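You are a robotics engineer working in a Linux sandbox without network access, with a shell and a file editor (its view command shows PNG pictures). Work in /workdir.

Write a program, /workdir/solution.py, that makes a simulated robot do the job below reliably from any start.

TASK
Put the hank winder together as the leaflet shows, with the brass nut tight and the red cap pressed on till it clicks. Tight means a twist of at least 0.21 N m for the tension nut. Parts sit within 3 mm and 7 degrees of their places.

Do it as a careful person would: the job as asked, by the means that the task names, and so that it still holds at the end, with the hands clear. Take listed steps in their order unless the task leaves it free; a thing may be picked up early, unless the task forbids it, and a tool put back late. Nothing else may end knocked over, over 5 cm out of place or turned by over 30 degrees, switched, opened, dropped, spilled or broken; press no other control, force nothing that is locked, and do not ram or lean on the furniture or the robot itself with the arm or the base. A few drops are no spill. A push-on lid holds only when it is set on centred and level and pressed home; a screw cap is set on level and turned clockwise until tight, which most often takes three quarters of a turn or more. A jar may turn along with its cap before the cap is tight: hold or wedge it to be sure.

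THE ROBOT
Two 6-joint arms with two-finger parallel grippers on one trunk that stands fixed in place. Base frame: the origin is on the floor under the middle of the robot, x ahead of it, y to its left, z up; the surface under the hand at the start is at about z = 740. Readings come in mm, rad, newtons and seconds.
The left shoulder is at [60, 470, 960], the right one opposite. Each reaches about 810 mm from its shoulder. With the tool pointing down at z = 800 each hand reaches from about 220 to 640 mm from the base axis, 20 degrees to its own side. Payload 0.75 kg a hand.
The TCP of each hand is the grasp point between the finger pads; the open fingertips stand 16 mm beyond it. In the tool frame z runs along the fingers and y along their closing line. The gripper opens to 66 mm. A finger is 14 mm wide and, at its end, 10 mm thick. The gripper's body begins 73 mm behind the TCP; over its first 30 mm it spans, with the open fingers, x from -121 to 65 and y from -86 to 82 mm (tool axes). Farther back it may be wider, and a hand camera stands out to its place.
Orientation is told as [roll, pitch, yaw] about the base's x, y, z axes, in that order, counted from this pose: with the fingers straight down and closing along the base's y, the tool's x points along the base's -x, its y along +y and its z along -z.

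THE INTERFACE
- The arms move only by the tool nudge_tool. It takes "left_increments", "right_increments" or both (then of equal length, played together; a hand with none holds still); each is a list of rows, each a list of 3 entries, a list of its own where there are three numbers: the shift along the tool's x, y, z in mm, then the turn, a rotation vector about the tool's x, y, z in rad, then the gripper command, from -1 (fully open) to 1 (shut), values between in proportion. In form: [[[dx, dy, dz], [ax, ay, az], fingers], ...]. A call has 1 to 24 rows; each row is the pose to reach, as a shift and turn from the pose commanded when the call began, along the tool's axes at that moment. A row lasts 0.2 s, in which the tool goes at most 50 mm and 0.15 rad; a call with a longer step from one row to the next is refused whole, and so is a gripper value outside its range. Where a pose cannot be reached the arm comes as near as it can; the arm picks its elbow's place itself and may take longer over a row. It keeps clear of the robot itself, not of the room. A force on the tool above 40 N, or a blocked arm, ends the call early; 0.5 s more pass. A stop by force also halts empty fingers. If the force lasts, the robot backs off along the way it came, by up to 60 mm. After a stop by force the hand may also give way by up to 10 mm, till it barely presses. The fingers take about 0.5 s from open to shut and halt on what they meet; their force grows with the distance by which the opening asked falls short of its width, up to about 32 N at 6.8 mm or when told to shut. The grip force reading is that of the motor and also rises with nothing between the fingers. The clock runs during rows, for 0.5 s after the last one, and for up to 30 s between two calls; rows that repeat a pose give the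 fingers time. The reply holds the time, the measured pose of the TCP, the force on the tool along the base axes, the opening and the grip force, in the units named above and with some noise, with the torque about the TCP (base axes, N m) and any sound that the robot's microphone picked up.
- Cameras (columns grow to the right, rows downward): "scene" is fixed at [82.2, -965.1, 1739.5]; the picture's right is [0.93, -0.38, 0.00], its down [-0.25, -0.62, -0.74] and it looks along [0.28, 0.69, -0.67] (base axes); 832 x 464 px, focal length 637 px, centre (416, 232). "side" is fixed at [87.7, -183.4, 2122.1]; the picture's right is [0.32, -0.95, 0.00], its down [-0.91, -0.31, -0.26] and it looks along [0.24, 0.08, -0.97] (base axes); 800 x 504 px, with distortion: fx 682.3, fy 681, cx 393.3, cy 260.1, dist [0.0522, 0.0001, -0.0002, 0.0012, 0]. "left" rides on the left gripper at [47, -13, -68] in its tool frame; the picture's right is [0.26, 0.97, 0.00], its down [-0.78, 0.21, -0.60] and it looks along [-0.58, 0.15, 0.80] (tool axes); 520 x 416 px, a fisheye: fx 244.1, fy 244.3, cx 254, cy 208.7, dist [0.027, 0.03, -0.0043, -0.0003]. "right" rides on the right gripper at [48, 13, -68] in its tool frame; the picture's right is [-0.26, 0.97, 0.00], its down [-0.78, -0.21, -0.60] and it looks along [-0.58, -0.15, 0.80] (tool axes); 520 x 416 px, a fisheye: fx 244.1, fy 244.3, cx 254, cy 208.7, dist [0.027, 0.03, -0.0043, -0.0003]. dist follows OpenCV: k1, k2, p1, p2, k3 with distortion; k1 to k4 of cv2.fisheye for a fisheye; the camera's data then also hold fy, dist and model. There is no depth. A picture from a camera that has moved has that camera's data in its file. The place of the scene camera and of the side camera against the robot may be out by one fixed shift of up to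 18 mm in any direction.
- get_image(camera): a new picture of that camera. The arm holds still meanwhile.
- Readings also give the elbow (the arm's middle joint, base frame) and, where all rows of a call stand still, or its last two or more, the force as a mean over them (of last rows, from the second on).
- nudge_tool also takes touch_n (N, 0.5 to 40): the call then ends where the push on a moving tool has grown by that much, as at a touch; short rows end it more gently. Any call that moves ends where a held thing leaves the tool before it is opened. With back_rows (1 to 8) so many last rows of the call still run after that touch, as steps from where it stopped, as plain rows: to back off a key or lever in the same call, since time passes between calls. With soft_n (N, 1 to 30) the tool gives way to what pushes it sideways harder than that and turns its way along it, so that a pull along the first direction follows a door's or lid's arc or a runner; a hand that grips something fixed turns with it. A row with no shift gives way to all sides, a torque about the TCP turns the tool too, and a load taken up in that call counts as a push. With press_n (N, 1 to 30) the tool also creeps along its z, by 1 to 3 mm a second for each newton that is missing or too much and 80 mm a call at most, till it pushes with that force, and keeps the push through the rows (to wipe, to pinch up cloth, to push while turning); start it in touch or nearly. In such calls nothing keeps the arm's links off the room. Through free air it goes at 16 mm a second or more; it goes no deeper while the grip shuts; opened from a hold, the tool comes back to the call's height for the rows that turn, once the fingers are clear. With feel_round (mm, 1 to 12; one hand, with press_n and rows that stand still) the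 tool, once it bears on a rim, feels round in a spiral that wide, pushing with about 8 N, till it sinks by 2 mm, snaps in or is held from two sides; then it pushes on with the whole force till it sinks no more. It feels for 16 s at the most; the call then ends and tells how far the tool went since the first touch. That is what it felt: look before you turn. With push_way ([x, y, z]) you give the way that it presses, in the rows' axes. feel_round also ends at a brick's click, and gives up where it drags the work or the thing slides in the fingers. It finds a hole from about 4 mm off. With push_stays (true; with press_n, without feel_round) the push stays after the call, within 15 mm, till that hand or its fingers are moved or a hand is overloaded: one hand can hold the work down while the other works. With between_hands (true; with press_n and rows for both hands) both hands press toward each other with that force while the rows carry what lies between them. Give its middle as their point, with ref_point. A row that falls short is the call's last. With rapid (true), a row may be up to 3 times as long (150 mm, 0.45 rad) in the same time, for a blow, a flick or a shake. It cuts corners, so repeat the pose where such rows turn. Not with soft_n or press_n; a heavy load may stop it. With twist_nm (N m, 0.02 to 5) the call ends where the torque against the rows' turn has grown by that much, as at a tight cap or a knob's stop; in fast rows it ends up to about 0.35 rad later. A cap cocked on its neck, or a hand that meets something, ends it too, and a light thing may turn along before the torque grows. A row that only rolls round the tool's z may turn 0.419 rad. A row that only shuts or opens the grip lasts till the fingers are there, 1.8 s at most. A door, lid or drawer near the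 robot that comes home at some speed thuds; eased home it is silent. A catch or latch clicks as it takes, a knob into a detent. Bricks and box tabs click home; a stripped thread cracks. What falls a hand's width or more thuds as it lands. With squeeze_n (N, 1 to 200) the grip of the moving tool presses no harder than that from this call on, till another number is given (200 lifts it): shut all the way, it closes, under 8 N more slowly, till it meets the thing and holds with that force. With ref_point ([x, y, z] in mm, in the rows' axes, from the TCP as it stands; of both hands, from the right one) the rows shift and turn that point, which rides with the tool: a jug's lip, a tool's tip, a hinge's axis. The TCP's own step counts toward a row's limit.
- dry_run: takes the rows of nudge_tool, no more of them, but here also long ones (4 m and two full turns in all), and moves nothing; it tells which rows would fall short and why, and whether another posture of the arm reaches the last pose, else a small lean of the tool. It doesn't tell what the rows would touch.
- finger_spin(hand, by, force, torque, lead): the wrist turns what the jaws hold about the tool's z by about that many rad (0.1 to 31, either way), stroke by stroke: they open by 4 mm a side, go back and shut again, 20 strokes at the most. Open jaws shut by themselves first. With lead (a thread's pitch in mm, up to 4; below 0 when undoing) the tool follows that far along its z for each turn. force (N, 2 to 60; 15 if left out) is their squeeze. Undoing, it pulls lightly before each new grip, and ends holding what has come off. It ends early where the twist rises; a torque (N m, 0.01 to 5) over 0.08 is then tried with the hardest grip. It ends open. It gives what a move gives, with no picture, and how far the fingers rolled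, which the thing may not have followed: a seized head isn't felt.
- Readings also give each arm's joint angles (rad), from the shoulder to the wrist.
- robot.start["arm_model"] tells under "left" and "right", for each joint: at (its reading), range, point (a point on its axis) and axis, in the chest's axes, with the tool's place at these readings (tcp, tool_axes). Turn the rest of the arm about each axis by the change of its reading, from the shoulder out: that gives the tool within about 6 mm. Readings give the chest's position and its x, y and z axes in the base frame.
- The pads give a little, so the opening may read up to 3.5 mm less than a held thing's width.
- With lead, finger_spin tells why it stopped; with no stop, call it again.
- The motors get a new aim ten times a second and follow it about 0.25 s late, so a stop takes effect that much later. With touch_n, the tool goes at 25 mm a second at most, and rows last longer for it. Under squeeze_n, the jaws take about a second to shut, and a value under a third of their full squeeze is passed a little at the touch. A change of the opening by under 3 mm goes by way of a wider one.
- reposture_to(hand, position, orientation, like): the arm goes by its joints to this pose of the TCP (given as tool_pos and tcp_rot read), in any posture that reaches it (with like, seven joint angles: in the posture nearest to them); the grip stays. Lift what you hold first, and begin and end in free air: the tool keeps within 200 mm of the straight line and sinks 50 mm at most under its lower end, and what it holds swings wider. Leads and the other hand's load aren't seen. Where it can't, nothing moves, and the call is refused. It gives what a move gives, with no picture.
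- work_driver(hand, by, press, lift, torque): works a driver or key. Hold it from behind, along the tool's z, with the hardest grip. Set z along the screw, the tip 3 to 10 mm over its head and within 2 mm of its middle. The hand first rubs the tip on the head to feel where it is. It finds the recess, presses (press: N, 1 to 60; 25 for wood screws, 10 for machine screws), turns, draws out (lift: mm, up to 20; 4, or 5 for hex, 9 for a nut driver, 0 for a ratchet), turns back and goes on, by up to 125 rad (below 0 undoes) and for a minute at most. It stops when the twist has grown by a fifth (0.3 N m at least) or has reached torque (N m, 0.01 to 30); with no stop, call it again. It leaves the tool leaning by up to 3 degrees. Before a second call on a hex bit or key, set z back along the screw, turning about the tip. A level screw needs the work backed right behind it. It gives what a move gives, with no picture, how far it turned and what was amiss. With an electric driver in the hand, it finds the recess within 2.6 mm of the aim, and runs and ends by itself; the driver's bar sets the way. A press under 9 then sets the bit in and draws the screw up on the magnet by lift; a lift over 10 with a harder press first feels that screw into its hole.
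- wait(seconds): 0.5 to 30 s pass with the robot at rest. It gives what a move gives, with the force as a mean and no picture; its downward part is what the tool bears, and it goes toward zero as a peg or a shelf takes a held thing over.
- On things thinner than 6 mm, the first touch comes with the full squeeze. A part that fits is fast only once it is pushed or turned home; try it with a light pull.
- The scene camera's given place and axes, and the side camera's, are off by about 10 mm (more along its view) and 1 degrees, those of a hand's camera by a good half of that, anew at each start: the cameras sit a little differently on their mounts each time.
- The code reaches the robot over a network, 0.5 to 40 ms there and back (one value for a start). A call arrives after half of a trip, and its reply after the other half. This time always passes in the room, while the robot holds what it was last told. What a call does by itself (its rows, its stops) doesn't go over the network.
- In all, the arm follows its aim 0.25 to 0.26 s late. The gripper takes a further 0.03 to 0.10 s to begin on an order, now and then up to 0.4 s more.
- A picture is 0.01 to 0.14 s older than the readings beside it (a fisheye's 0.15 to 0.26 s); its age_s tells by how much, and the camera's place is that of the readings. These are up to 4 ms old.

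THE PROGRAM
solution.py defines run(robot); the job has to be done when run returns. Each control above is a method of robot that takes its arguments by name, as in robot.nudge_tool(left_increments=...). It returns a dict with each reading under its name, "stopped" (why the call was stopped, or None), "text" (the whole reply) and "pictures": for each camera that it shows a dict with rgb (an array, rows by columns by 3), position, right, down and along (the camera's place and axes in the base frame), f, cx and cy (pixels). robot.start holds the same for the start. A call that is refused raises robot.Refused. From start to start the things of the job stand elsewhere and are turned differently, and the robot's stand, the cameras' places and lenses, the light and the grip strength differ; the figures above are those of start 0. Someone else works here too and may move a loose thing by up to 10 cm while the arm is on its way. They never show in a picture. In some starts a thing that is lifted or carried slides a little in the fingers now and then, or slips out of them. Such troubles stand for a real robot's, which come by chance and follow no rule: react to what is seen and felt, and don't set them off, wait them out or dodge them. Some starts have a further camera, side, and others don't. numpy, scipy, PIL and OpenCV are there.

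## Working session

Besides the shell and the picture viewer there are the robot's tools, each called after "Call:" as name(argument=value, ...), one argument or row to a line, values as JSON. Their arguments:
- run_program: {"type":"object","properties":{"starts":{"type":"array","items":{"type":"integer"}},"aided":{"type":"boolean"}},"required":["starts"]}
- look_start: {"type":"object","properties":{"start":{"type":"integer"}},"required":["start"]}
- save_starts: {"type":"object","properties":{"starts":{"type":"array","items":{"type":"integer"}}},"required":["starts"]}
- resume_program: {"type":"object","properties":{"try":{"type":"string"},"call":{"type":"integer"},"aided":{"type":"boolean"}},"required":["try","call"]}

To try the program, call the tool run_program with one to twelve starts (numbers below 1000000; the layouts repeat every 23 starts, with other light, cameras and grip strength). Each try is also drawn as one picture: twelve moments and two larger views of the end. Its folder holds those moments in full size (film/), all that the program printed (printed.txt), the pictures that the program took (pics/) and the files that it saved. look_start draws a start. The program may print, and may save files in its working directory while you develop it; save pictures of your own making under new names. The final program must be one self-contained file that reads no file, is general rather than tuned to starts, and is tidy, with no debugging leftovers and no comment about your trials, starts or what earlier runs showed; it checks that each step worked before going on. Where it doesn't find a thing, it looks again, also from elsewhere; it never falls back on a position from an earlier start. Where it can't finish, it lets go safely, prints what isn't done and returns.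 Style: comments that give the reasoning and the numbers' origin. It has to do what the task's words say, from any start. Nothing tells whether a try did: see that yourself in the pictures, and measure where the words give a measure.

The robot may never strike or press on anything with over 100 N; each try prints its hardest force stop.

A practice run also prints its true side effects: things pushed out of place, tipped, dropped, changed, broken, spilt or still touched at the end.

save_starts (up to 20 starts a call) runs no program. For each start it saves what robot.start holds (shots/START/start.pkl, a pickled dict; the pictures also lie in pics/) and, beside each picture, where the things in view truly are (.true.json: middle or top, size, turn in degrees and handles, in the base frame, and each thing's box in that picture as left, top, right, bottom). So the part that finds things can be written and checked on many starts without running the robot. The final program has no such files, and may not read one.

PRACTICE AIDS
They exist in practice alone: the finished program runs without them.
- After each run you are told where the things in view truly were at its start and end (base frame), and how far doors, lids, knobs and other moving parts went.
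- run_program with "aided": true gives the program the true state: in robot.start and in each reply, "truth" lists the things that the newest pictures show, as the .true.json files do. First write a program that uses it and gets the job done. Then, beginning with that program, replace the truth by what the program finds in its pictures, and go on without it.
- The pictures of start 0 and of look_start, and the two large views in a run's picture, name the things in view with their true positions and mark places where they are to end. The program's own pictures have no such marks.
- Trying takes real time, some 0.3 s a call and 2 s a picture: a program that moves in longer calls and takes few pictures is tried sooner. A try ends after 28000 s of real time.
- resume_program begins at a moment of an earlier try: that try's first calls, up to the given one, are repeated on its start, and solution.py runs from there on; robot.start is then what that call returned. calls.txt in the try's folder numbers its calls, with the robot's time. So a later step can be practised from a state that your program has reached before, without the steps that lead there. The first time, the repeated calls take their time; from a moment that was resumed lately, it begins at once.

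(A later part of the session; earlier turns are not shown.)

```bash
cd /workdir && cat src/d_hand.py
```

```text
# ------------------------------------------------------------------------------------------------ the hands

def friction_band(q):
    """Middle and half width of the range of (command - angle) in which each joint sticks.

    Measured by driving the joints to and fro. The shoulder's grows with the arm's weight, so with its reach.
    """
    lever = 306 * np.sin(q[1] + 0.196) + FOREARM * np.sin(q[1] + q[2])
    middle = np.array([0, 0.5 - 0.0022 * lever, -0.35, 0, -0.15, 0])
    half = np.array([0.14, 0.62 + 0.001 * lever, 0.45, 0.05, 0.18, 0.13])
    return middle * DEG, half * DEG


class Load:
    """A part in the fingers, and its pose in tool axes. It stands in for the grasp as that has turned out."""

    def __init__(self, part, grasp, tool):
        self.part, self.opening, self.width = part, grasp.opening, grasp.width
        self.origin, self.pose = tool @ inv(grasp.tool), inv(grasp.tool)

    @property
    def tool(self):
        return inv(self.pose)


class Hand:
    """One arm. Its joints are springs with dry friction; the readings tell exactly where they have got to."""

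    def __init__(self, robot, side, calibration, sounds):
        self.robot, self.side, self.calibration, self.sounds = robot, side, calibration, sounds
        self.slots = slice(0, 15) if side == "left" else slice(15, 30)
        self.casts = []
        self.note(robot.start)
        self.lead = friction_band(self.q)[0]  # how far each joint's command is believed to be ahead of its angle
        self.ways = np.zeros(6)  # which way each joint went when that was last known
        self.friction = np.ones(6)  # this arm's bands against the usual ones; learnt as it goes
        self.opening = OPEN
        self.load = None

    def note(self, reading):
        self.reading = reading
        self.q = inverse(self.side, read_pose(reading, self.side))
        self.width = reading[self.side + "_width"]
        self.listen(reading)

    def listen(self, reply):
        self.sounds += " ".join(re.findall(r"heard:(.*)", reply.get("text", ""))).replace(",", " ").split()

    def tool_at(self, q):
        error = self.calibration.state[self.slots]
        return at(error[6:9]) @ forward(self.side, q + error[:6])

    def joints_for(self, T):
        error = self.calibration.state[self.slots]
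        return inverse(self.side, at(-error[6:9]) @ T, JOINT_MIN[2] - 0.06) - error[:6]

    @property
    def tool(self):
        return self.tool_at(self.q)

    @property
    def holding(self):
        return self.load is not None and self.width > self.load.width - 6

    @property
    def slack(self):
        """A resting shoulder sticks till its command has gone on by up to 0.4 degrees: so many mm at the tool."""
        return 0.45 * DEG * max(norm((place_of(self.tool) - SHOULDER[self.side])[:2]), 400)

    def band(self, q):
        middle, half = friction_band(q)
        return middle, half * self.friction

    def send(self, steps, **options):
        """One call, from poses relative to the last command. False if it was stopped."""
        rows = [[place_of(step).tolist(), turn_of(step).tolist(), 1 - 2 * self.opening / OPEN] for step in steps]
        try:
            self.note(self.robot.nudge_tool(**{self.side + "_increments": rows}, **options))
        except self.robot.Refused as refusal:
            raise Trouble(f"a move was refused ({refusal})") from None
        if self.reading["stopped"]:  # the command is then the measured pose
            self.lead, self.ways = np.zeros((2, 6))
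        return not self.reading["stopped"]

    def commands(self, path):
        """Commands for the rows of path, and the way that each joint goes last. Each leads by its friction."""
        middle, half = self.band(self.q)
        angles, ways, commands = self.q, 0, [self.q + self.lead]
        wanted = self.q + np.clip(self.lead, middle - half, middle + half)
        for q in path:
            middle, half = self.band(q)
            moves = abs(q - angles) > 0.025 * DEG
            ways = np.where(moves, np.sign(q - angles), ways)
            wanted = np.where(moves, q + middle + ways * half, wanted)
            angles = np.where(moves, q, angles)
            # Where a joint turns back its command leaps, and a row may take only 50 mm and 0.15 rad.
            step = inv(forward(self.side, commands[-1])) @ forward(self.side, wanted)
            excess = max(1, norm(place_of(step)) / 45, norm(turn_of(step)) / 0.135)
            commands.append(commands[-1] + (wanted - commands[-1]) / excess)
        return np.array(commands), ways

    def learn(self, before, ways):
        """After a move through free air: a joint that has turned back shows how wide its band is."""
        middle, half = self.band(self.q)
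        if norm(self.q - before) < 0.15:
            excess = ways * (self.lead - middle) / half - 1
            learnt = self.friction * (1 + (ways * self.ways < 0) * np.clip(0.25 * excess, -0.15, 0.15))
            self.friction = np.clip(learnt, 0.5, 1.8)
            middle, half = self.band(self.q)
        # A joint that has moved trails at the band's edge; one that has not is somewhere within the band.
        moved = (ways != 0) & (abs(self.q - before) > 0.06 * DEG)
        self.lead = np.where(moved, middle + ways * half, np.clip(self.lead, middle - half, middle + half))
        self.ways = np.where(moved, ways, self.ways)

    def play(self, path, pressing=False, **options):
        """Take the joints through the rows of path. False if something has stopped them.

        pressing: the tool may be held up. It then pushes with 1 to 2 N for each mm that it falls short, and the
        next call takes that push off again.
        """
        path, stops = list(path), 0
        while path:
            before, rows, path = self.q, path[:24], path[24:]
            commands, ways = self.commands(rows)
            poses = forward(self.side, commands)
            arrived = self.send(inv(poses[0]) @ poses[1:], **options)
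            if arrived:
                self.lead = commands[-1] - self.q
                if not pressing:
                    self.learn(before, ways)
            if self.load and not self.holding:
                raise Trouble("it is not between the fingers")
            if not arrived:
                stops += 1
                if self.q[2] > STRETCHED or stops > 2:
                    return False
                path = rows[norm(np.array(rows) - self.q).argmin():] + rows[-1:] + path
        return True

    def line(self, goal, pace, start=None):
        """Joint rows that take the wrist straight to a tool pose, gently at both ends; pace is in mm a row."""
        q = np.array([self.q if start is None else self.joints_for(start), self.joints_for(goal)])
        ends = self.tool_at(q)
        wrists = place_of(ends) - WRIST_TO_TCP * axis_of(ends)
        length = max(norm(wrists[1] - wrists[0]) + WRIST_TO_TCP * angle(*axis_of(ends)), 280 * abs(q[1] - q[0])[3:].sum())
        count = int(length / pace) + 3
        speeds = np.minimum(np.minimum(np.arange(count) + 1, count - np.arange(count)), 3)
        shares = (np.cumsum(speeds) / speeds.sum())[:, None]
        poses = self.tool_at(q[0] + shares * (q[1] - q[0]))
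        poses[:, :3, 3] = wrists[0] + shares * (wrists[1] - wrists[0]) + WRIST_TO_TCP * axis_of(poses)
        return self.joints_for(poses)

    def go(self, goal, pace=8.0, **options):
        path = self.line(goal, pace)
        return self.play([*path, path[-1]], **options)

    def miss(self, goal, point):
        """How far a point that rides with the tool is from where it would be with the tool at goal."""
        return apply(self.tool, point) - apply(goal, point)

    def steer(self, goal, point, sink, **options):
        """A small move that puts point where goal has it; sideways only, unless it is to sink.

        Turning back, the shoulder and the elbow miss by some mm. So the elbow rests and the shoulder only ever sinks,
        while the waist and the wrist, which have little friction, make up the rest with a lean of under a degree.
        """
        def error(q):
            T = self.tool_at(q)
            return np.r_[(apply(goal, point) - apply(T, point)) * (1, 1, sink), 25 * turn_of(goal @ inv(T))]

        q, joints = self.q, np.eye(6)[[0, 1, 3, 4, 5] if sink else [0, 3, 4, 5]]
        for _ in range(2):
            slopes = np.array([error(q) - error(q + 1e-3 * joint) for joint in joints]) / 1e-3
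            q = q + np.linalg.solve(slopes @ slopes.T + 50 * np.eye(len(joints)), slopes @ error(q)) @ joints
        return self.play([q] * 2, **options)

    def settle(self, goal, point, tolerance):
        """In free air, from above: correct until point is within tolerance of its goal sideways, and not above it."""
        for _ in range(6):
            miss = self.miss(goal, point)
            if norm(miss[:2]) > 4 or miss[2] > 12:
                self.go(at(max(miss[2] - 12, min(miss[2], 4)) * Z) @ goal)
            elif miss[2] > 1.2 or norm(miss[:2]) > tolerance:
                self.steer(goal, point, miss[2] > 1.2)
            else:
                break

    def lower(self, goal, point, step, way=Z):
        """Go down to goal step by step, or until the tool is held up. Gives the height that is left.

        In long steps the elbow joins in, which makes them less exact.
        """
        left = self.miss(goal, point)[2]
        for height in np.linspace(left, 0, max(int(np.ceil(left / step)), 0) + 1)[1:]:
            aim = at(height / way[2] * way) @ goal
            arrived = self.go(aim, 5, pressing=True) if step > 5 else self.steer(aim, point, True, pressing=True)
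            left = self.miss(goal, point)[2]
            if left > height + self.slack + 4 * (step > 5) or not arrived:
                break
        return left

    def roll(self, turn, step, **options):
        """Turn the last joint alone, by step a row; all else keeps its command."""
        command = self.q + self.lead + turn * np.eye(6)[5]
        arrived = self.send(about(Z, np.linspace(0, turn, int(abs(turn) / step) + 2)[1:]), **options)
        if arrived:
            self.lead = command - self.q
        return arrived

    def grip(self, opening, **options):
        self.opening = opening
        self.play([self.q] * 3, **options)

    def look(self):
        reply = self.robot.get_image(camera=self.side)
        self.listen(reply)
        view = View(self, reply["pictures"][self.side])
        view.balance()
        return view
```

```bash
cd /workdir && cat src/e_room.py
```

```text
# ------------------------------------------------------------------------------------------------ the room

BOARD_TOP, BASE_TOP, TALLEST = 749.0, 754.0, 816.0
# On the base, in its frame: place and height of the tip.
FEED_SPINDLE, ARM_SPINDLE, SOCKET = np.array([[0, 115, 834.6], [0, -65, 810.6], [0, 52, 774.0]])
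STACKS = (FEED_SPINDLE, (WASHER, SPOOL, CONE, NUT)), (SOCKET, (GUIDE,)), (ARM_SPINDLE, (BUSH, ARM, CAP))
NUT_THREAD = 7.2  # how far above its seat the nut rests on the thread before it is turned
PAPER = Paint((-0.05, 0.2), (-0.15, 0.1), (0.35, 2.0))


def groundness(colours):
    table = np.exp(-0.5 * (norm(colours[..., :2]) / 0.03) ** 2) * (abs(colours[..., 2]) < 0.35)
    return np.maximum(table, np.maximum(*(norm(colours[..., :2] - c[:2]) < 0.1 for c in (WOOD, GREEN))))


def post(x, y, top, radius):
    points = block((-radius, -radius, top), (radius, radius, top), 1)
    return points[norm(points[:, :2]) <= radius] + (x, y, 0)


def slab(x, y, top, half_x, half_y):
    return block((x - half_x, y - half_y, top), (x + half_x, y + half_y, top), 1.3)


def board_fittings():
    """The board's locating pins, rails, peg cups and the line guide's holder, in its frame."""
    pins = (-95, -120), (-95, -45), (-95, 30), (-95, 115), (-10, -125), (85, 115)
    return np.vstack([post(x, y, 755, 3) for x, y in pins] + [slab(-10, y, 757, 20, 4) for y in (-5, 85)]
                     + [post(90, y, 764, 11) for y in (-50, 20)] + [slab(90, -125, 765, 16, 13)])


def gripper_body():
    """Points on the rail, the cameras and the wrist, in tool axes, some 4 mm larger than measured."""
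    return np.vstack([block((-37, -82, -102), (37, 82, -72), 9), block((35, -32, -100), (72, 32, -60), 9),
                      block((-124, -32, -142), (-60, 32, -92), 12), block((-45, -45, -240), (50, 45, -110), 25)])


@lru_cache(maxsize=32)
def gripper_fingers(width):
    """Points on both fingers, close enough together to notice a spindle."""
    rings = np.concatenate([finger(side, width, 5.0) for side in (1, -1)])
    between = (rings + np.roll(rings, 1, 1)) / 2
    return np.concatenate([rings, between[:, (1, 2, 5, 6)]], 1).reshape(-1, 3)


BODY = gripper_body()
DECK = slab(130, 0, 838, 34, 650)  # the robot's own, which carries both arms: up to x = 160 and z = 833, and a margin


class Heights:
    """The height of whatever stands on the table, on a 2 mm grid."""

    CORNER, STEP, SIZE = np.array([100.0, -900.0]), 2.0, (450, 800)

    def __init__(self, z=None):
        self.z = np.full(self.SIZE, TABLE, np.float32) if z is None else z

    def cells(self, points):
        index = ((points[..., :2] - self.CORNER) / self.STEP + 0.5).astype(int)
        return np.clip(index[..., 0], 0, self.SIZE[0] - 1), np.clip(index[..., 1], 0, self.SIZE[1] - 1)

    def plus(self, *clouds):
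        z = self.z.copy()
        for points in clouds:
            np.maximum.at(z, self.cells(points), points[:, 2])
        return Heights(z)

    def widened(self, margin, operation=cv2.dilate):
        size = 2 * round(margin / self.STEP) + 1
        return Heights(operation(self.z, cv2.getStructuringElement(cv2.MORPH_ELLIPSE if size > 3 else 0, (size, size))))

    def under(self, points):
        return self.z[self.cells(points)]

    def gap(self, poses, points):
        """For each pose, how far the lowest of the points is above what is under it."""
        gaps = [np.zeros(0)]
        for first in range(0, len(poses), 100):
            moved = apply(poses[first:first + 100], points)
            gaps.append((moved[..., 2] - self.under(moved)).min(1))
        return np.concatenate(gaps)


def votes(views, points, tests, on_table=None):
    """For each colour test, the share of the pictures in which each point looks that colour; near ones count more.

    Floor and leaflet are pale as well, so paleness counts only where the line of sight ends on_table.
    """
    totals, weights = np.zeros((len(tests), len(points))), np.full(len(points), 0.15)
    for view in views:
        uv = view.project(points)
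        weight = view.clear(uv) * np.minimum(250 / norm(points - view.eye), 1) ** 3
        seen = np.nonzero(weight > 0.08)[0]
        colours = view.colour(uv[seen])
        weights[seen] += weight[seen]
        behind = view.eye + (points[seen] - view.eye) * ((TABLE - view.eye[2]) / (points[seen, 2:] - view.eye[2]))
        for total, test in zip(totals, tests):
            total[seen] += weight[seen] * test(colours) * (on_table(behind) if test is paleness else 1)
    return totals / weights


def find_leaflet(views):
    """Pose of the middle of the leaflet's foot, 420 mm wide: paper behind that line and none in front of it."""
    xs, ys, best = np.arange(450, 900, 4), np.arange(-700, 500, 4), (0.3, None)
    paper = votes(views, grid(xs, ys, [TABLE]), [PAPER]).reshape(len(xs), len(ys))
    for yaw in np.arange(-18, 19, 1.5) * DEG:
        spots = apply(about(Z, yaw), grid(xs, ys, [TABLE]))
        turned = sample(paper, (spots[:, 1::-1] - (ys[0], xs[0])) / 4).reshape(paper.shape)
        strip = cv2.blur(turned, (420 // 4, 3))
        score = (strip[4:] - strip[:-4]).ravel()
        if score.max() > best[0]:
            best = score.max(), pose(yaw * Z, spots[score.argmax() + 2 * len(ys)])
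    return best[1]


def find_table(views, known):
    """The table's near edge (x) and left edge (y), going outward from a spot known to be on it."""
    xs, ys = known[0] - np.arange(0, 400, 4), known[1] + np.arange(0, 400, 4)
    ground = votes(views, grid(xs, ys, [TABLE]), [groundness]).reshape(len(xs), len(ys))
    rows, columns = (np.percentile(ground, 88, axis) for axis in (1, 0))
    return xs[np.cumsum(rows - 0.5).argmax()], ys[np.cumsum(columns - 0.5).argmax()]


def leaflet_points(foot):
    """The sheet leans back 134 mm on its way up to 265 mm; it is taken 8 mm nearer and 25 mm wider on either side."""
    points = block((-8, -235, 0), (200, 235, 0), 1.3)
    points[:, 2] = np.minimum((points[:, 0] + 10) * 265 / 134, 275)
    return apply(foot, points)


class Part:
    def __init__(self, shape):
        self.shape = shape
        self.pose = None  # unknown until it is found
        self.last_seen = None
        self.views = []  # the pictures that show it where it lies now
        self.fitted = False  # in its place on the winder

    @property
    def middle(self):
        return apply(self.pose, self.shape.middle)


def telling_views(views, spot, count=3):
    """The nearest pictures that show spot well and from clearly different directions."""
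    around = spot + 12 * np.vstack([np.eye(3), -np.eye(3)])
    shown = {view: view.clear(view.project(around)).mean() for view in views}
    chosen = []
    for view in sorted(views, key=lambda view: norm(view.eye - spot) / (shown[view] + 0.01) ** 2):
        if shown[view] > 0.6 and all(angle(view.eye - spot, other.eye - spot) > 15 * DEG for other in chosen):
            chosen.append(view)
    return chosen[:count]


class Room:
    def __init__(self, calibration):
        self.calibration = calibration
        self.parts = [Part(shape) for shape in (WASHER, SPOOL, CONE, NUT, GUIDE, BUSH, ARM, CAP, PEG, PEG)]
        self.leaflet = self.near_edge = self.left_edge = None
        self.fixtures, self.mapped_base = Heights(), np.eye(4)

    @property
    def board(self):
        return BOARD.pose(self.calibration.state)

    @property
    def base(self):
        return BASE.pose(self.calibration.state)

    def map_fixtures(self):
        """Everything but the parts. Until the leaflet is found, a long one is assumed close behind the board."""
        for part in self.parts:
            if part.fitted:  # it has gone along with the base
                part.pose = self.base @ inv(self.mapped_base) @ part.pose
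        self.mapped_base = self.base
        on_board = np.vstack([slab(0, 0, BOARD_TOP, *BOARD.half), board_fittings()])
        on_base = np.vstack([slab(0, 0, BASE_TOP, *BASE.half), post(*FEED_SPINDLE, 4), post(*ARM_SPINDLE, 4),
                             slab(*SOCKET, 16, 13), slab(0, -400, 800, 250, 170)])  # the last is the other kit
        feet = [self.leaflet] if self.leaflet is not None else [
            at((self.board[0, 3] + 170, y, TABLE)) for y in (-400, 0, 400)]
        self.fixtures = Heights().plus(apply(self.board, on_board), apply(self.base, on_base), DECK,
                                       *map(leaflet_points, feet))

    def heights(self, without=None):
        return self.fixtures.plus(*(apply(part.pose, part.shape.solid) for part in self.parts
                                    if part.pose is not None and part is not without))

    def loose(self, besides=None):
        return [part for part in self.parts if part.pose is not None and not part.fitted and part is not besides]

    def gone(self, part, view):
        """Whether a picture has a clear line of sight to where the part was, and does not show it there."""
        shape = part.shape
        points, normals = apply(part.pose, shape.faces[:, :3]), rotate(part.pose, shape.faces[:, 3:6])
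        sight = unit(view.eye - points)
        steps = points + sight * np.arange(12, 130, 4)[:, None, None]
        open_view = (self.heights(without=part).widened(4).under(steps) < steps[..., 2]).all(0)
        facing = np.maximum(dot(sight, normals), 0) * shape.shows_paint(sight, normals)
        weight = facing * open_view * view.shows(points) * (norm(view.eye - points) < 260)
        paint = shape.likeness(view.colour(view.project(points)), shape.faces[:, 6], view.shaded)
        return weight.sum() > 0.5 * facing.sum() and weight @ paint < 0.15 * weight.sum()

    def on_table(self, points):
        """Which points lie over the open table, at least 6 mm inside its edges and in front of the leaflet."""
        inside = (points[:, 0] > self.near_edge + 6) & (points[:, 1] < self.left_edge - 6)
        if self.leaflet is None:
            return inside
        behind, beside, _ = apply(inv(self.leaflet), points).T
        return inside & ((behind < -6) | (abs(beside) > 225 + np.maximum(behind, 0)))

    def fit(self, shape, views, guesses):
        """Fit a loose part. If it seems to stand flat on table, board or base, it is tried exactly so as well:
        pictures from above tell its height and tilt less well than that does."""
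        fit = Fit(shape, views, guesses)
        T = fit.pose if axis_of(fit.pose)[2] > 0 else flipped(shape, fit.pose)
        x, y, bottom = place_of(T)
        level = max([TABLE] + [top for plate, top in ((BOARD, BOARD_TOP), (BASE, BASE_TOP)) if np.all(
            abs(apply(inv(plate.pose(self.calibration.state)), place_of(T))[:2]) < plate.half)])
        if angle(axis_of(T), Z) < 15 * DEG and abs(bottom - level) < 10:
            T = frame(T[:3, 0], Z, (x, y, level))
            T = T if axis_of(fit.pose)[2] > 0 else flipped(shape, T)
            flat = Fit(shape, views, T[None], (5, 3, 2, 1.2), (20, 20, 0.2, 0.003, 0.003, 0.6))
            if flat.score > 0.85 * fit.score:
                return flat
        return fit

    def find(self, parts, views):
        """Find these parts in the pictures: fit each shape where its colour shows from all sides, best fits first."""
        xs, ys = np.arange(self.near_edge - 10, 780, 3), np.arange(self.base[1, 3] - 230, self.left_edge + 10, 3)
        spots = grid(xs, ys, [TABLE])
        spots[:, 2] = self.fixtures.widened(6, cv2.erode).under(spots)

        def blurred(values, size):
            return cv2.GaussianBlur(values.reshape(len(xs), -1), (0, 0), size / 3).ravel()

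        shapes = list(dict.fromkeys(part.shape for part in parts))
        tests = [paleness if shape.paints[0] is PALE else shape.paints[0] for shape in shapes]
        levels = np.array([votes(views, spots + height * Z, tests, self.on_table) for height in (9, 22, 40)])
        candidates = []
        for k, shape in enumerate(shapes):
            strength = (spots[:, 2] < 760) * np.max([blurred(level, 0.5 * min(shape.radius, 16))
                                      for level in levels[:3 if shape.height > 30 else 2, k]], 0)
            extent = max(shape.radius, shape.height / 2)
            lookalikes = sum(part.shape.paints[0] is shape.paints[0] for part in self.parts)
            for tried in range(lookalikes + 2):
                if strength.max() < (0.1 if tried < lookalikes else 0.3):
                    break
                spot = spots[strength.argmax()].copy()
                core = (norm(spots - spot) < 1.7 * extent) & (strength > 0.7 * strength.max())
                spot[:2] = spots[core, :2].mean(0)
                strength[norm(spots[:, :2] - spot[:2]) < 1.1 * extent + 8] = 0
                chosen = telling_views(views, spot + 12 * Z)
                if len(chosen) > 1:
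                    candidates.append((self.fit(shape, chosen, resting_poses(shape, spot)), shape, chosen))
        for part in parts:
            part.pose = None
        for fit, shape, chosen in sorted(candidates, key=lambda candidate: -candidate[0].score):
            middle = apply(fit.pose, shape.middle)
            taken = any(norm(part.middle - middle) < 16 for part in self.parts if part.pose is not None)
            wanted = [part for part in parts if part.shape is shape and part.pose is None]
            if wanted and not taken and fit.good:
                wanted[0].pose, wanted[0].views = fit.pose, chosen
```

```bash
cd /workdir && cat src/f_plan.py src/g_worker.py
```

```text
# ------------------------------------------------------------------------------------------------ planning a move

# Where to take hold: x and z on the part, its width there, azimuth of the closing line, cost. The lower the hold,
# the more of the pads is on the part. The winding arm is taken by an end only to bring it nearer.
HOLDS = {
    WASHER: [(0, 6.5, 42, 0, 0), (0, 8.5, 42, 0, 0.4), (0, 10.5, 42, 0, 1.2)],
    SPOOL: [(0, 20, 56, 0, 0), (0, 28, 56, 0, 0.2), (0, 35, 56, 0, 0.8)],
    CONE: [(0, 5.8, 36, 0, 0), (0, 7.5, 36, 0, 0.6)],
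    NUT: [(0, 11, 32, 0, 0), (0, 13, 32, 0, 0.2), (0, 16, 32, 0, 1)],
    GUIDE: [(0, z, width, azimuth, cost) for z, cost in ((30, 0), (38, 0.2), (46, 0.8))
            for width, azimuth in ((12, 0), (18, 90))],
    BUSH: [(0, 13, 26, 0, 0), (0, 18, 26, 0, 0.2), (0, 23, 26, 0, 0.8)],
    ARM: [(0, 7, 28, 0, 0), (0, 11, 28, 0, 0.4)] + [(x, 9, 28, 0, abs(x) / 50) for x in (-65, -35, 35, 65)],
    CAP: [(0, 7.5, 22, 0, 0), (0, 10, 22, 0, 0.3), (0, 13, 22, 0, 1)],
    PEG: [(0, 23, 16, 0, 0), (0, 30, 16, 0, 0.6), (0, 40, 16, 0, 1), (0, 50, 16, 0, 1.3)],
}


def way_out(T):
    """The direction nearest to upward that keeps the fingers in their planes."""
    closing = T[..., :3, 1]
    return unit(Z - closing * closing[..., 2:])


class Grasp:
    """A way to hold a part. lean: between the tool's axis and the part's, about the closing line."""

    def __init__(self, shape, hold, lean):
        x, z, self.width, azimuth, cost = hold
        self.tool = at((x, 0, z)) @ about(Z, azimuth * DEG) @ about(Y, lean) @ POINTING_DOWN @ at(-BITE)
        self.lean, self.fits = lean, x == 0 and abs(lean) < 56 * DEG
        self.opening = min(OPEN, (2 * shape.radius if shape.round else self.width) + 14)  # 7 mm clear on either side
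        self.cost = cost + 1.8 * min(abs(lean), np.pi - abs(lean)) ** 2


class Space:
    """Tells how good tool poses are, among all things but the part to be moved."""

    def __init__(self, room, part):
        others = room.heights(without=part)
        self.tight, self.wide = others.widened(2), others.widened(8)
        self.body = room.heights().widened(4)

    def costs(self, hand, tools, opening, rise=60, picking=False, near=False):
        """Infinite where the gripper would touch, or where the pose or the one rise above it is out of reach.

        near: a pose that takes little moving is preferred.
        """
        costs = np.full(len(tools), np.inf)
        index = np.nonzero(axis_of(tools)[:, 2] < -np.cos(63 * DEG))[0]
        for up in (0, rise):
            index = index[room_to_limits(hand.joints_for(at(up * Z) @ tools[index])) > 0]
        fingers = gripper_fingers(opening)
        for back in (0, 25) if picking else (0,):
            index = index[self.tight.gap(at(back * way_out(tools[index])) @ tools[index], fingers) > 1.0]
        index = index[(self.body if picking else self.wide).gap(tools[index], BODY) > 2]
        q, raised = (hand.joints_for(at(up * Z) @ tools[index]) for up in (0, rise))
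        costs[index] = (0.8 * (self.wide.gap(tools[index], fingers[::3]) < 0)
                        + 0.5 * (self.wide.gap(tools[index], BODY[::5]) < 15)
                        + 1.5 * abs(tools[index, 2, 1]) + 0.4 * (1 + axis_of(tools[index])[:, 2])
                        + 7 * np.maximum(STRETCHED - np.minimum(q, raised)[:, 2], 0)
                        + 2 * np.maximum(0.55 - q[:, 4], 0)  # a nearly straight wrist is singular too
                        + 0.15 * q[:, 3] ** 2 + 0.03 * q[:, 5] ** 2 + 0.8 * near * np.minimum(norm(q - hand.q), 0.8))
        return costs


class Seat:
    """Where a part is to be let go, as poses that will all do, and how far above that it meets its spindle or hole."""

    def __init__(self, poses, depth=0.0):
        self.poses, self.pose, self.depth, self.final = poses, poses[0], depth, depth > 0


class Move:
    """A part picked with a hand at a tool pose and taken to a seat."""

    def __init__(self, cost=np.inf, hand=None, grasp=None, tool=None, seat=None):
        self.cost, self.hand, self.grasp, self.tool, self.seat = cost, hand, grasp, tool, seat


class Planner:
    """Chooses how to get a part to its seat: at once, or by way of a free spot."""

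    RELAY = 2.0  # the cost of setting a part down on the way

    def __init__(self, room, hands, part, seat):
        self.room, self.hands, self.part, self.shape, self.seat = room, hands, part, part.shape, seat
        self.space = Space(room, part)
        self.grasps = [[Grasp(self.shape, hold, lean * DEG) for lean in range(-180, 180, 5)] for hold in HOLDS[self.shape]]
        self.upright = [[grasp for grasp in row[24:49:2] if grasp.fits] for row in self.grasps[:2]]
        self.known = {}

    def fitting_cost(self, hand, grasp):
        """Of putting the part in its seat with this grasp."""
        if grasp.fits and (hand, grasp) not in self.known:
            costs = self.space.costs(hand, self.seat.poses @ grasp.tool, grasp.opening, self.seat.depth + 25)
            reach = norm((place_of(self.seat.pose) - SHOULDER[hand.side])[:2])
            # A stretched arm is the less exact, and a leaning camera sees little of the base and of the part's tilt:
            # beyond about 25 degrees a relay is the better way.
            self.known[hand, grasp] = costs.min() + max(reach - 620, 0) / 40 + min(10 * grasp.lean ** 2, 5)
        return self.known.get((hand, grasp), np.inf)

    def picks(self, T, grasps, near=None):
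        """For each hand and grasp, the best way to pick the part up from pose T."""
        shape = self.shape
        if shape.round:  # so that one of the spins has the closing line level
            T = frame(Z + 1e-3 * X, axis_of(T), place_of(T))
        poses = np.concatenate([side @ spins(shape) for side in ([T, flipped(shape, T)] if shape.reversible else [T])])
        variants = [(poses, 0)]
        if shape is ARM:  # it rolls into line with the pads as they close, which lets the tool lean across it
            variants += [(poses @ at(shape.middle) @ about(X, skew * DEG) @ at(-shape.middle), 0.07 * abs(skew))
                         for skew in (7, -7, 14, -14, 21, -21)]
        elif abs(T[2, 2]) < 0.7:  # a thin part on its side leaves little room under its axis
            variants.append((at(2.5 * Z) @ poses, 0.6))
        extra = np.repeat([cost for _, cost in variants], len(poses))
        poses = np.concatenate([poses for poses, _ in variants])
        moves = []
        for hand in self.hands:
            for row in grasps:
                tools = poses @ np.array([grasp.tool for grasp in row])[:, None]
                costs = self.space.costs(hand, tools.reshape(-1, 4, 4), row[0].opening, picking=True, near=hand is near)
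                costs = costs.reshape(len(row), -1) + extra + 0.7 * (near not in (None, hand))
                moves += [Move(cost.min() + grasp.cost, hand, grasp, tool[cost.argmin()])
                          for grasp, cost, tool in zip(row, costs, tools) if cost.min() < np.inf]
        return sorted(moves, key=lambda move: move.cost)

    def direct(self, picks):
        best = Move()
        for move in picks:
            if move.cost < best.cost and move.cost + self.fitting_cost(move.hand, move.grasp) < best.cost:
                best = Move(move.cost + self.fitting_cost(move.hand, move.grasp), move.hand, move.grasp, move.tool, self.seat)
        return best

    def free_spots(self, away_from=None, count=4):
        """Flat, roomy spots on or beside the board, as well within both arms' reach as may be."""
        board, base = place_of(self.room.board), place_of(self.room.base)
        reach = min(self.shape.radius, 30) + 8
        spots = grid(board[0] + np.arange(-165, 100, 8), np.arange(base[1], board[1] + 130, 8), [0])
        heights = self.space.tight
        spots[:, 2] = heights.under(spots)
        flat = heights.widened(reach).under(spots) - heights.widened(0.6 * reach, cv2.erode).under(spots) < 1
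        spots = spots[flat & (spots[:, 2] < BOARD_TOP + 1) & (spots[:, 0] > self.room.near_edge + 55)]
        if away_from is not None:
            spots = spots[norm(spots[:, :2] - away_from[:2]) > 120]
        right, left = (norm((spots - SHOULDER[side])[:, :2]) for side in ("right", "left"))
        costs = np.maximum(right - 560, 0) / 40 + np.maximum(left - 560, 0) / 80
        for margin in (12, 25, 45):
            costs += np.minimum((heights.widened(reach + margin).under(spots) - spots[:, 2]) / 30, 0.5)
        chosen = []
        for spot in spots[np.argsort(costs)]:
            if len(chosen) < count and all(norm(spot - other) > 40 for other in chosen):
                chosen.append(spot)
        return chosen

    def set_down(self, spot, tilt, grasp):
        """The part's poses, all round, resting on spot with its axis tilted about the closing line."""
        T = about(grasp.tool[:3, 1], tilt) @ at(-self.shape.middle)
        return at(spot - Z * apply(T, self.shape.solid)[:, 2].min()) @ about(Z, np.arange(0, 360, 15) * DEG) @ T

    def onward_cost(self, T):
        """Of the move that follows once the part rests at T, if there is room for it; 6 stands for a further relay."""
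        key = tuple(np.r_[place_of(T), axis_of(T), T[:2, 0] ** 2, T[0, 0] * T[1, 0]][:6 if self.shape.round else 9].round(2))
            self.known[key] = np.inf
            if self.space.wide.gap(T[None], self.shape.solid[::7]) > -1:
                cost = self.direct(self.picks(T, self.upright[:1 if self.shape is ARM else 2])).cost
                self.known[key] = min(cost, np.inf if self.shape is ARM else 6)

    def relay(self, picks, best, away_from=None):
        """Set the part down upright, or so nearly that it falls upright; failing that, on its side."""
        # A peg stands on its thin pin only if set down straight; the squat parts right themselves from 25 degrees.
        slack = () if self.shape in (PEG, GUIDE, ARM) else (8, -8, 16, -16, 24, -24)
        tilts = [(tilt, 0.06 * abs(tilt)) for tilt in (0, *slack)]
        if self.shape is not ARM:
            tilts += [(tilt, 3 + 0.03 * (abs(tilt) - 90)) for tilt in (90, -90, 105, -105)]
        for spot in self.free_spots(away_from):
            for move in picks:
                for tilt, penalty in tilts:
                    cost = move.cost + self.RELAY + penalty
                    tool = move.grasp.tool
                    if cost < best.cost and axis_of(about(tool[:3, 1], tilt * DEG) @ tool)[2] < -0.49:
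                        poses = self.set_down(spot, tilt * DEG, move.grasp)
                        rests = self.set_down(spot, round(tilt / 90) * 90 * DEG, move.grasp)
                        costs = cost + self.space.costs(move.hand, poses @ tool, move.grasp.opening)
                        costs += [self.onward_cost(T) if so_far < best.cost else np.inf for T, so_far in zip(rests, costs)]
                        if costs.min() < best.cost:
                            seat = Seat(poses[costs < costs.min() + 0.6])
                            best = Move(costs.min(), move.hand, move.grasp, move.tool, seat)
        return best

    def plan(self, near=None, away_from=None):
        """The first move of the best way to the seat, or else to a spot away_from a place; None if there is none."""
        picks = self.picks(self.part.pose, self.grasps, near)
        best = self.direct(picks) if away_from is None else Move()
        if picks and best.cost > self.RELAY + picks[0].cost:
            best = self.relay(picks, best, away_from)
        return best if best.hand else None
# ------------------------------------------------------------------------------------------------ moving and looking

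class Worker:
    """Moves the hands about the room without touching anything, and looks at things."""

    def __init__(self, robot):
        self.calibration, self.sounds = Calibration(), []
        self.hands = [Hand(robot, side, self.calibration, self.sounds) for side in ("right", "left")]
        self.right, self.left = self.hands
        self.room = Room(self.calibration)
        self.swept = []  # the pictures of the last sweep

    def rest_pose(self, hand):
        """Above the arm's own foot, clear of the table and of the other arm."""
        return at(SHOULDER[hand.side] + (220, 0, 70)) @ POINTING_DOWN

    def rest(self, hand):
        if norm(place_of(hand.tool) - place_of(self.rest_pose(hand))) > 60:
            self.cross(hand, self.rest_pose(hand))

    def travel(self, hand, goal):
        self.rest(self.left if hand is self.right else self.right)
        self.cross(hand, goal)

    def cross(self, hand, goal):
        """Go up as far as needed, across and down to goal."""
        heights = self.room.heights().widened(10)
        points = np.vstack([BODY, gripper_fingers(round(max(hand.opening, hand.width)))])
        if hand.load:
            points = np.vstack([points, apply(hand.load.pose, hand.load.part.shape.solid[::9])])
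        pace = 22 if hand.load else 26
        for _ in range(3):
            start = hand.tool
            if norm(place_of(goal - start)[:2]) > 80:  # a tall part may have been moved into the way
                heights = Heights(np.maximum(heights.z, TALLEST))
            for rise, drop in sorted(grid(*[(0, 15, 30, 50, 75, 100, 140, 200)] * 2), key=sum):
                over, above = at(rise * Z) @ start, at(drop * Z) @ goal
                if heights.gap(np.array([over, above]), points).min() > 10:
                    path = hand.line(above, pace, over)
                    if heights.gap(hand.tool_at(path), points).min() > 10:
                        break
            else:
                raise Trouble("no free way")
            path = [*(hand.line(over, pace) if rise else []), *path, *(hand.line(goal, pace, above) if drop else [])]
            if hand.play(path + path[-1:]):
                return
            hand.go(at(25 * Z) @ hand.tool, 10)
            pace = 14
        raise Trouble("the way is blocked")

    def look(self, hand, calibrating=False):
        view = hand.look()
        self.calibration.add(view, 45 if calibrating else 16)
        if calibrating:
            self.calibration.refine(view)
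        return view

    def find_plates(self):
        """Find the base and the board from high up: once they are known, first near where they were."""
        calibration, known = self.calibration, bool(self.calibration.views)
        for attempt, (x, y) in enumerate(((400, -120), (400, -250), (340, -30), (480, -200), (420, -400), (400, -120))):
            self.travel(self.right, at((x, y, 1050)) @ POINTING_DOWN)
            view, before = self.right.look(), (calibration.state.copy(), calibration.information)
            if known and attempt < 2:
                calibration.loosen(BASE, 15)
                calibration.loosen(BOARD, 3)
            else:
                calibration.find_plates(view)
            calibration.add(view, 45)
            if view.fixes(BASE) and (known or view.fixes(BOARD)):
                self.room.map_fixtures()
                return view
            calibration.state, calibration.information = before
        raise Trouble("the base and the parts board are not to be seen")

    def look_at_base(self, hand, slid):
        """A picture from just over the base, which may have slid by about so much since the last one."""
        self.calibration.loosen(BASE, slid)
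        view = self.look(hand)
        if BASE not in view.edges:
            self.calibration.loosen(BASE, 8)
            self.calibration.add(view, 45)
        self.room.map_fixtures()
        return view

    def check_base(self, hand):
        """A picture after the hand has worked on the base. If that leaves the base's place open, it is found anew."""
        view = self.look_at_base(hand, 2.5)
        if not view.fixes(BASE):
            self.find_plates()
            view.locate()
        return view

    def look_at(self, spot, distance, earlier=(), hands=None, varied=False):
        """Take a picture of spot with the tool distance from it, from another direction than the earlier ones.

        varied: from wrist angles unlike those of the pictures so far, which is what calibration needs.
        """
        azimuth, lean, roll = grid(np.arange(0, 360, 30), (0, 15, 30, 45), np.arange(0, 360, 30)).T * DEG
        heights = self.room.heights().widened(14)
        for back in (distance, distance + 50, distance + 100):
            poses = at(spot) @ about(Z, azimuth) @ about(Y, -lean) @ about(Z, roll) @ POINTING_DOWN @ at(-back * Z)
            options = []
            for hand in hands or self.hands:
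                q = hand.joints_for(poses)
                eyes = apply(poses, np.array([[48.0, 0, -68]]))[:, 0]
                cost = (0.2 * norm(q - hand.q) + 0.5 * lean + 0.5 * np.maximum(abs(q[:, 3]) - 0.9, 0)
                        + 7 * np.maximum(STRETCHED - q[:, 2], 0))
                for view in earlier:
                    cost += 4 * np.maximum(35 * DEG - angle(eyes - spot, view.eye - spot), 0)
                if varied:
                    used = [view.q for view in self.calibration.views if view.hand is hand] + [hand.q]
                    cost -= np.min([norm((q - other) * (1, 1, 1, 1.5, 1.5, 0.6)) for other in used], 0)
                # Until an arm is calibrated, and the parts are found, the hand keeps well above the tallest part.
                usable = (room_to_limits(q) > 0.05) & (place_of(poses)[:, 2] > (870 if varied else 0))
                options += [(cost[k], hand, poses[k]) for k in np.nonzero(usable)[0]]
            for _, hand, goal in sorted(options, key=lambda option: option[0]):
                if heights.gap(goal[None], np.vstack([BODY, gripper_fingers(OPEN)]))[0] > 18:
                    if hand.opening < OPEN:
                        hand.grip(OPEN)
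                    self.travel(hand, goal)
                    return self.look(hand, varied)
        return None

    def sweep(self, varied=False):
        """Pictures of the whole work area, each hand taking the spots on its side."""
        board, base = self.room.board, self.room.base
        plan = [(self.right, base, ((0, -80), (-60, 60), (70, 100))),
                (self.right, board, ((130, -160), (130, -60), (20, -90), (-130, -140), (-110, -30), (0, 0))),
                (self.left, board, ((-130, 150), (0, 160), (130, 160), (140, 50), (110, -60), (0, -40), (-90, -110),
                                    (-120, 40)))]
        views = [self.look_at(apply(plate, np.array([x, y, BOARD_TOP])), 150, self.swept, [hand], varied)
                 for hand, plate, spots in plan for x, y in spots]
        self.swept = [view for view in views if view]
        return self.swept

    def survey(self):
        """Find the plates from high up, calibrate both arms on them, then find the leaflet and the parts."""
        view = self.find_plates()
        self.calibration.refine(view)
        self.travel(self.left, at((380, self.room.board[1, 3] + 80, 1040)) @ POINTING_DOWN)
        views = [view, self.look(self.left, True)] + self.sweep(True)
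        for view in views:
            view.locate()
        self.room.leaflet = find_leaflet(views)
        self.room.near_edge, self.room.left_edge = find_table(views, place_of(self.room.board))
        self.room.map_fixtures()
        self.room.find(self.room.parts, views)
        missing = [part for part in self.room.parts if part.pose is None]
        if missing:
            self.search(missing)

    def confirm(self, part, view):
        """Sharpen a part's pose with a new picture. False if that picture does not show it there."""
        shape = part.shape
        for old in part.views:
            old.locate()
        views = [view] + [old for old in part.views if angle(old.eye - part.middle, view.eye - part.middle) > 15 * DEG][:3]
        spot = np.r_[part.middle[:2], apply(part.pose, shape.solid)[:, 2].min()]
        fit = self.room.fit(shape, views, np.concatenate([[part.pose], resting_poses(shape, spot)]))
        if not Fit(shape, [view], fit.pose[None], (1.5, 1.2), (0.3, 0.3, 0.3, 0.01, 0.01, 0.01)).good:
            return False
        part.pose, part.views = fit.pose, views
        return True

    def search(self, parts, spot=None):
        """Look for parts round spot, and then everywhere."""
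        views = []
        if spot is not None:
            for distance in (130, 190):
                for _ in range(2):
                    views += filter(None, [self.look_at(spot, distance, views)])
                self.room.find(parts, views)
                parts = [part for part in parts if part.pose is None]
                if not parts:
                    return
        self.room.find(parts, views + self.sweep())
```

```bash
cd /workdir && sed -n 1,250p src/h_task.py
```

```text
# ------------------------------------------------------------------------------------------------ taking and leaving

class Handler(Worker):
    """Picks loose parts up and sets them down."""

    nut_tight = False

    def seat_of(self, part):
        """Each part rests on the one before it; the pegs go into the winding arm wherever that points."""
        shape, base, arm = part.shape, self.room.base, self.part(ARM)
        if shape is PEG:
            x = PEG_HOLE if part is self.part(PEG) else -PEG_HOLE
            T = arm.pose if arm.fitted else self.seat_of(arm).pose
            return Seat(T @ at((x, 0, ARM.height - PIN_LENGTH)) @ spins(PEG), PIN_LENGTH)
        tip, stack = next((tip, stack) for tip, stack in STACKS if shape in stack)
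        z = BASE_TOP + sum(below.height for below in stack[:stack.index(shape)])
        z += NUT_THREAD if shape is NUT and not self.nut_tight else 0
        return Seat(base @ pose((shape is ARM) * 90 * DEG * Z, (tip[0], tip[1], z)) @ spins(shape), tip[2] - z)

    def part(self, shape):
        return next(part for part in self.room.parts if part.shape is shape)

    def planner(self, part):
        return Planner(self.room, self.hands, part, self.seat_of(part))

    def in_the_way(self, part):
        """The loose part that keeps the gripper from this one: others are thought away, nearest first, till it can."""
        shoulder = min(SHOULDER.values(), key=lambda place: norm(place - part.middle))
        behind = part.middle + 70 * unit((shoulder - part.middle) * (1, 1, 0))
        others = sorted(self.room.loose(besides=part), key=lambda other: norm(other.middle - behind))
        poses = [other.pose for other in others]
        try:
            for other in others[:4]:
                other.pose = None
                if self.planner(part).plan():
                    return other, behind
        finally:
            for other, T in zip(others, poses):
                other.pose = T
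        spot, part.last_seen, part.pose = part.middle, part.middle, None
        raise Trouble(f"no way to take hold of it at {spot.round()}")

    def above(self, part, tool, height):
        """The tool pose drawn back until the fingertips are height over the top of the part."""
        top = apply(part.pose, part.shape.solid)[:, 2].max()
        return at(max(top + height - apply(tool, TIPS)[2], height) * way_out(tool)) @ tool

    def approach(self, part, away_from=None):
        """Bring a hand above the part and look; give the move that takes it from where it is seen to be."""
        move = self.planner(part).plan(None, away_from)
        for _ in range(3):
            if move is None:
                break
            hand, before = move.hand, part.pose
            self.travel(hand, self.above(part, move.tool, 24))
            self.notice(self.look(hand), part)
            # The tool follows the part's middle and tilt, but not the meaningless spin of a round one.
            shift = aligned(part.shape, part.pose, before) @ inv(before)
            move.tool = shift @ move.tool
            cost = Space(self.room, part).costs(hand, move.tool[None], move.grasp.opening, picking=True)
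            if norm(turn_of(shift)) < 8 * DEG and cost < np.inf:
                break
            move = self.planner(part).plan(hand, away_from)
        return move

    def notice(self, view, part):
        """Check in a picture that the part, and those round it, are still where they were."""
        moved = [other for other in self.room.loose(besides=part) if self.room.gone(other, view)]
        if not self.confirm(part, view):
            moved.append(part)
        if moved:
            for other in moved:
                other.last_seen, other.pose = other.middle, None
            self.search(moved, moved[-1].last_seen)
            raise Trouble("not where it was: " + ", ".join(other.shape.name for other in moved))

    def straddle(self, part, move):
        """Bring the open fingers down on either side of the part."""
        hand, out = move.hand, way_out(move.tool)
        ready, close = self.above(part, move.tool, 8), at(7 * out) @ move.tool
        if norm(hand.miss(ready, BITE)[:2]) > 12 or angle(hand.tool[:3, 1], ready[:3, 1]) > 10 * DEG:
            self.travel(hand, self.above(part, move.tool, 24))
        hand.opening = move.grasp.opening
        hand.go(ready)
        hand.settle(ready, BITE, 1.5)
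        if hand.lower(close, BITE, 15, out) < 4:
            hand.steer(at(-2.5 * out) @ close, BITE, True)
        if 1.8 < hand.lower(move.tool, BITE, 3, out) < hand.slack + 3:
            hand.steer(at(-2 * out) @ move.tool, BITE, True, pressing=True)
        miss = hand.miss(move.tool, BITE)
        if miss[2] > 4 or norm(miss[:2]) > 4:
            hand.go(self.above(part, hand.tool, 24))
            raise Trouble("the fingers are held up")

    def take(self, part, move):
        hand, shape = move.hand, part.shape
        self.straddle(part, move)
        hand.grip(0, squeeze_n=200)
        self.calibration.loosen(BOARD, 0.7)
        # The opening reads about 1 mm less than the width held.
        if not move.grasp.width - 4 < hand.width < (2 * shape.radius if shape.round else move.grasp.width) + 2:
            width = hand.width
            hand.grip(min(max(move.grasp.opening, width + 10), OPEN))
            hand.go(self.above(part, hand.tool, 24))
            part.last_seen, part.pose = part.middle, None
            raise Trouble(f"the fingers closed to {width} mm, not to its {move.grasp.width} mm")
        hand.load, part.pose = Load(part, move.grasp, move.tool), None
        hand.go(at(30 * Z) @ hand.tool, 7)  # straight up, out of any cup or holder

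    def measure(self, load, view):
        """A part's pose in the fingers, or None. They centre it and line it up, but it may slide or tilt between them.

        One picture tells depth and tilt poorly, so a pose far from the last one has to fit clearly better.
        """
        def fit(xs, zs, tilts, shift, tilt):
            x, z, tilts = grid(xs, zs, tilts).T
            guesses = at(BITE + np.c_[x, 0 * x, z]) @ about(Y, tilts * DEG) @ at(-BITE) @ load.pose
            return Fit(load.part.shape, [view], view.tool @ guesses, (4, 3, 2, 1.2, 0.8),
                       (shift, 0.5, shift, 0.015, tilt, 0.015), view.tool)

        best = fit((0, 2, -2), (0, 2, -2), [0], 1.5, 0.025)
        if best.quality < 0.6:
            far = fit(range(-14, 15, 7), range(-7, 22, 7), range(-75, 76, 15), 6, 0.3)
            best = far if far.score > 1.25 * max(best.score, 0) + 3 else best
        return aligned(load.part.shape, inv(view.tool) @ best.pose, load.pose) if best.good else None

    def hover(self, hand, seat):
        """Carry the load to above its seat and measure it there. Gives the pose in which it is to be let go."""
        load = hand.load
        for attempt in range(4):
            tools = at(3 * Z) @ seat.poses @ load.tool
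            costs = Space(self.room, load.part).costs(hand, tools, load.opening, seat.depth + 20, near=True)
            if costs.min() == np.inf:
                raise Trouble("as it lies in the fingers, it cannot be put there")
            before, choice = load.pose, costs.argmin()
            self.travel(hand, at((seat.depth + 20) * Z) @ tools[choice])
            view = self.look_at_base(hand, 0.7) if seat.final else self.look(hand)
            seen = self.measure(load, view)
            load.pose = before if seen is None else seen
            if seat.final:
                if BASE not in view.edges and attempt == 0:
                    self.find_plates()
                    seen = None
                elif load.part.shape is PEG:
                    self.follow_arm([view])
                seat = self.seat_of(load.part)
            if seen is not None and norm(turn_of(seen @ inv(before))) < 5 * DEG:
                break
        return seat.poses[choice]

    def follow_arm(self, views):
        """The fitted winding arm is free to turn on its spindle."""
        arm = self.part(ARM)
        guesses = self.seat_of(arm).pose @ about(Z, np.arange(-30, 31, 5) * DEG)
        fit = Fit(ARM, views, np.concatenate([[arm.pose], guesses]), (4, 3, 2, 1.2, 0.8), (0.3, 0.3, 0.1, 0.001, 0.001, 0.2))
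        if fit.good:
            arm.pose = fit.pose

    def let_go(self, hand):
        """Open, and draw back until the part can be seen whole."""
        load, hand.load = hand.load, None
        load.part.pose, load.part.views = hand.tool @ load.pose, []
        hand.grip(load.opening)
        hand.go(self.above(load.part, hand.tool, 24), 9)
        hand.grip(OPEN)

    def set_down(self, hand, seat):
        load = hand.load
        tool = self.hover(hand, seat) @ load.tool
        hand.go(at(8 * Z) @ tool)
        if hand.lower(at(-9 * Z) @ tool, BITE, 2.5) > 9 + 7:
            hand.go(at(30 * Z) @ hand.tool)
            raise Trouble("something lies on the spot where it was to be set down")
        self.let_go(hand)
        self.notice(self.look(hand), load.part)

    def put_aside(self, hand):
        """After trouble: set down what the hand still holds, on a free spot or else where it came from."""
        avoid = None
        for last in (False, False, True):
            load = hand.load
            if not hand.holding:
                break
            try:
                move = Move() if last else self.planner(load.part).relay([Move(0, hand, load)], Move(), avoid)
                avoid = move.seat and place_of(move.seat.pose)
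                self.set_down(hand, move.seat or Seat(load.origin[None]))
            except Trouble as trouble:
                print(f"Setting the {load.part.shape.name} aside: {trouble}.")
        if hand.holding:
            bottom = apply(hand.tool @ hand.load.pose, hand.load.part.shape.solid)[:, 2].min()
            hand.lower(at((TABLE - bottom) * Z) @ hand.tool, BITE, 4)
            self.let_go(hand)
        if hand.load:  # it has slipped out, somewhere near here
            hand.load.part.last_seen, hand.load = np.r_[place_of(hand.tool)[:2], BOARD_TOP], None
            hand.grip(OPEN)


# ------------------------------------------------------------------------------------------------ the job

# A part goes on if it is within about 1.5 mm. Where it does not, these offsets are tried, with a picture before each ring.
TAPS = [np.vstack([0 * X, radius * spokes(count, 0.3 * count)]) for radius, count in ((1.4, 6), (2.8, 9), (4.2, 13))]
STROKE = 2.7  # how far the wrist rolls to either side
NUT_TWIST = 0.21  # N m, as the task asks


class Assembler(Handler):
    def seated(self, part, T):
        """Whether a measured pose is the seat's, as far as a picture tells. A part on its spindle cannot be off sideways,
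        and one that has missed it or hangs on its tip is 5 mm or more too high."""
        seat = self.seat_of(part).pose
        error = inv(seat) @ aligned(part.shape, T, seat)
        return norm(error[:2, 3]) < 5.5 and -6 < error[2, 3] < 5 and angle(axis_of(error), Z) < 12 * DEG

    def enter(self, hand, tool, depth, offsets):
        """Tap until the part sinks over its spindle or into its hole. Gives the tool pose that then has it seated."""
        mouth, probe = place_of(hand.load.pose), min(depth + 2, 9)
        for offset in offsets:
            entry = at(offset + depth * Z) @ tool
            if hand.miss(entry, mouth)[2] < 10:
                hand.go(at(15 * Z) @ entry)
            hand.settle(at(6 * Z) @ entry, mouth, 0.35)
            # The heights are good to about 2 mm, and a chamfer takes up 1 mm more.
            if hand.lower(at(-probe * Z) @ entry, mouth, 2.5) < probe - min(depth - 2.2, 6):
                return at(hand.miss(entry, mouth) * (1, 1, 0) + offset) @ tool
        return None

    def insert(self, hand):
        """Bring the load to its seat, and see that it is there and has not just slid or tilted in the fingers."""
        load = hand.load
        for offsets in TAPS:
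            seat = self.seat_of(load.part)
            target = self.hover(hand, seat)
            tool = self.enter(hand, target @ load.tool, seat.depth, offsets)
            if tool is not None:
                mouth = place_of(load.pose)
                if seat.depth > 25 and hand.lower(at(7 * Z) @ tool, mouth, 12) < 7:
                    hand.steer(at(4 * Z) @ tool, mouth, True)
                hand.lower(tool, mouth, 3)
                if load.part.shape is CAP:
                    self.press(hand, tool, mouth)
                    if self.cap_holds:
                        return
                seen = self.measure(load, self.look_at_base(hand, 1.5))
                load.pose = load.pose if seen is None else seen
                if self.seated(load.part, hand.tool @ load.pose):
                    return
            hand.go(at(15 * Z) @ hand.tool, 5)
            self.calibration.loosen(BASE, 2)
        raise Trouble("it does not go on")
```

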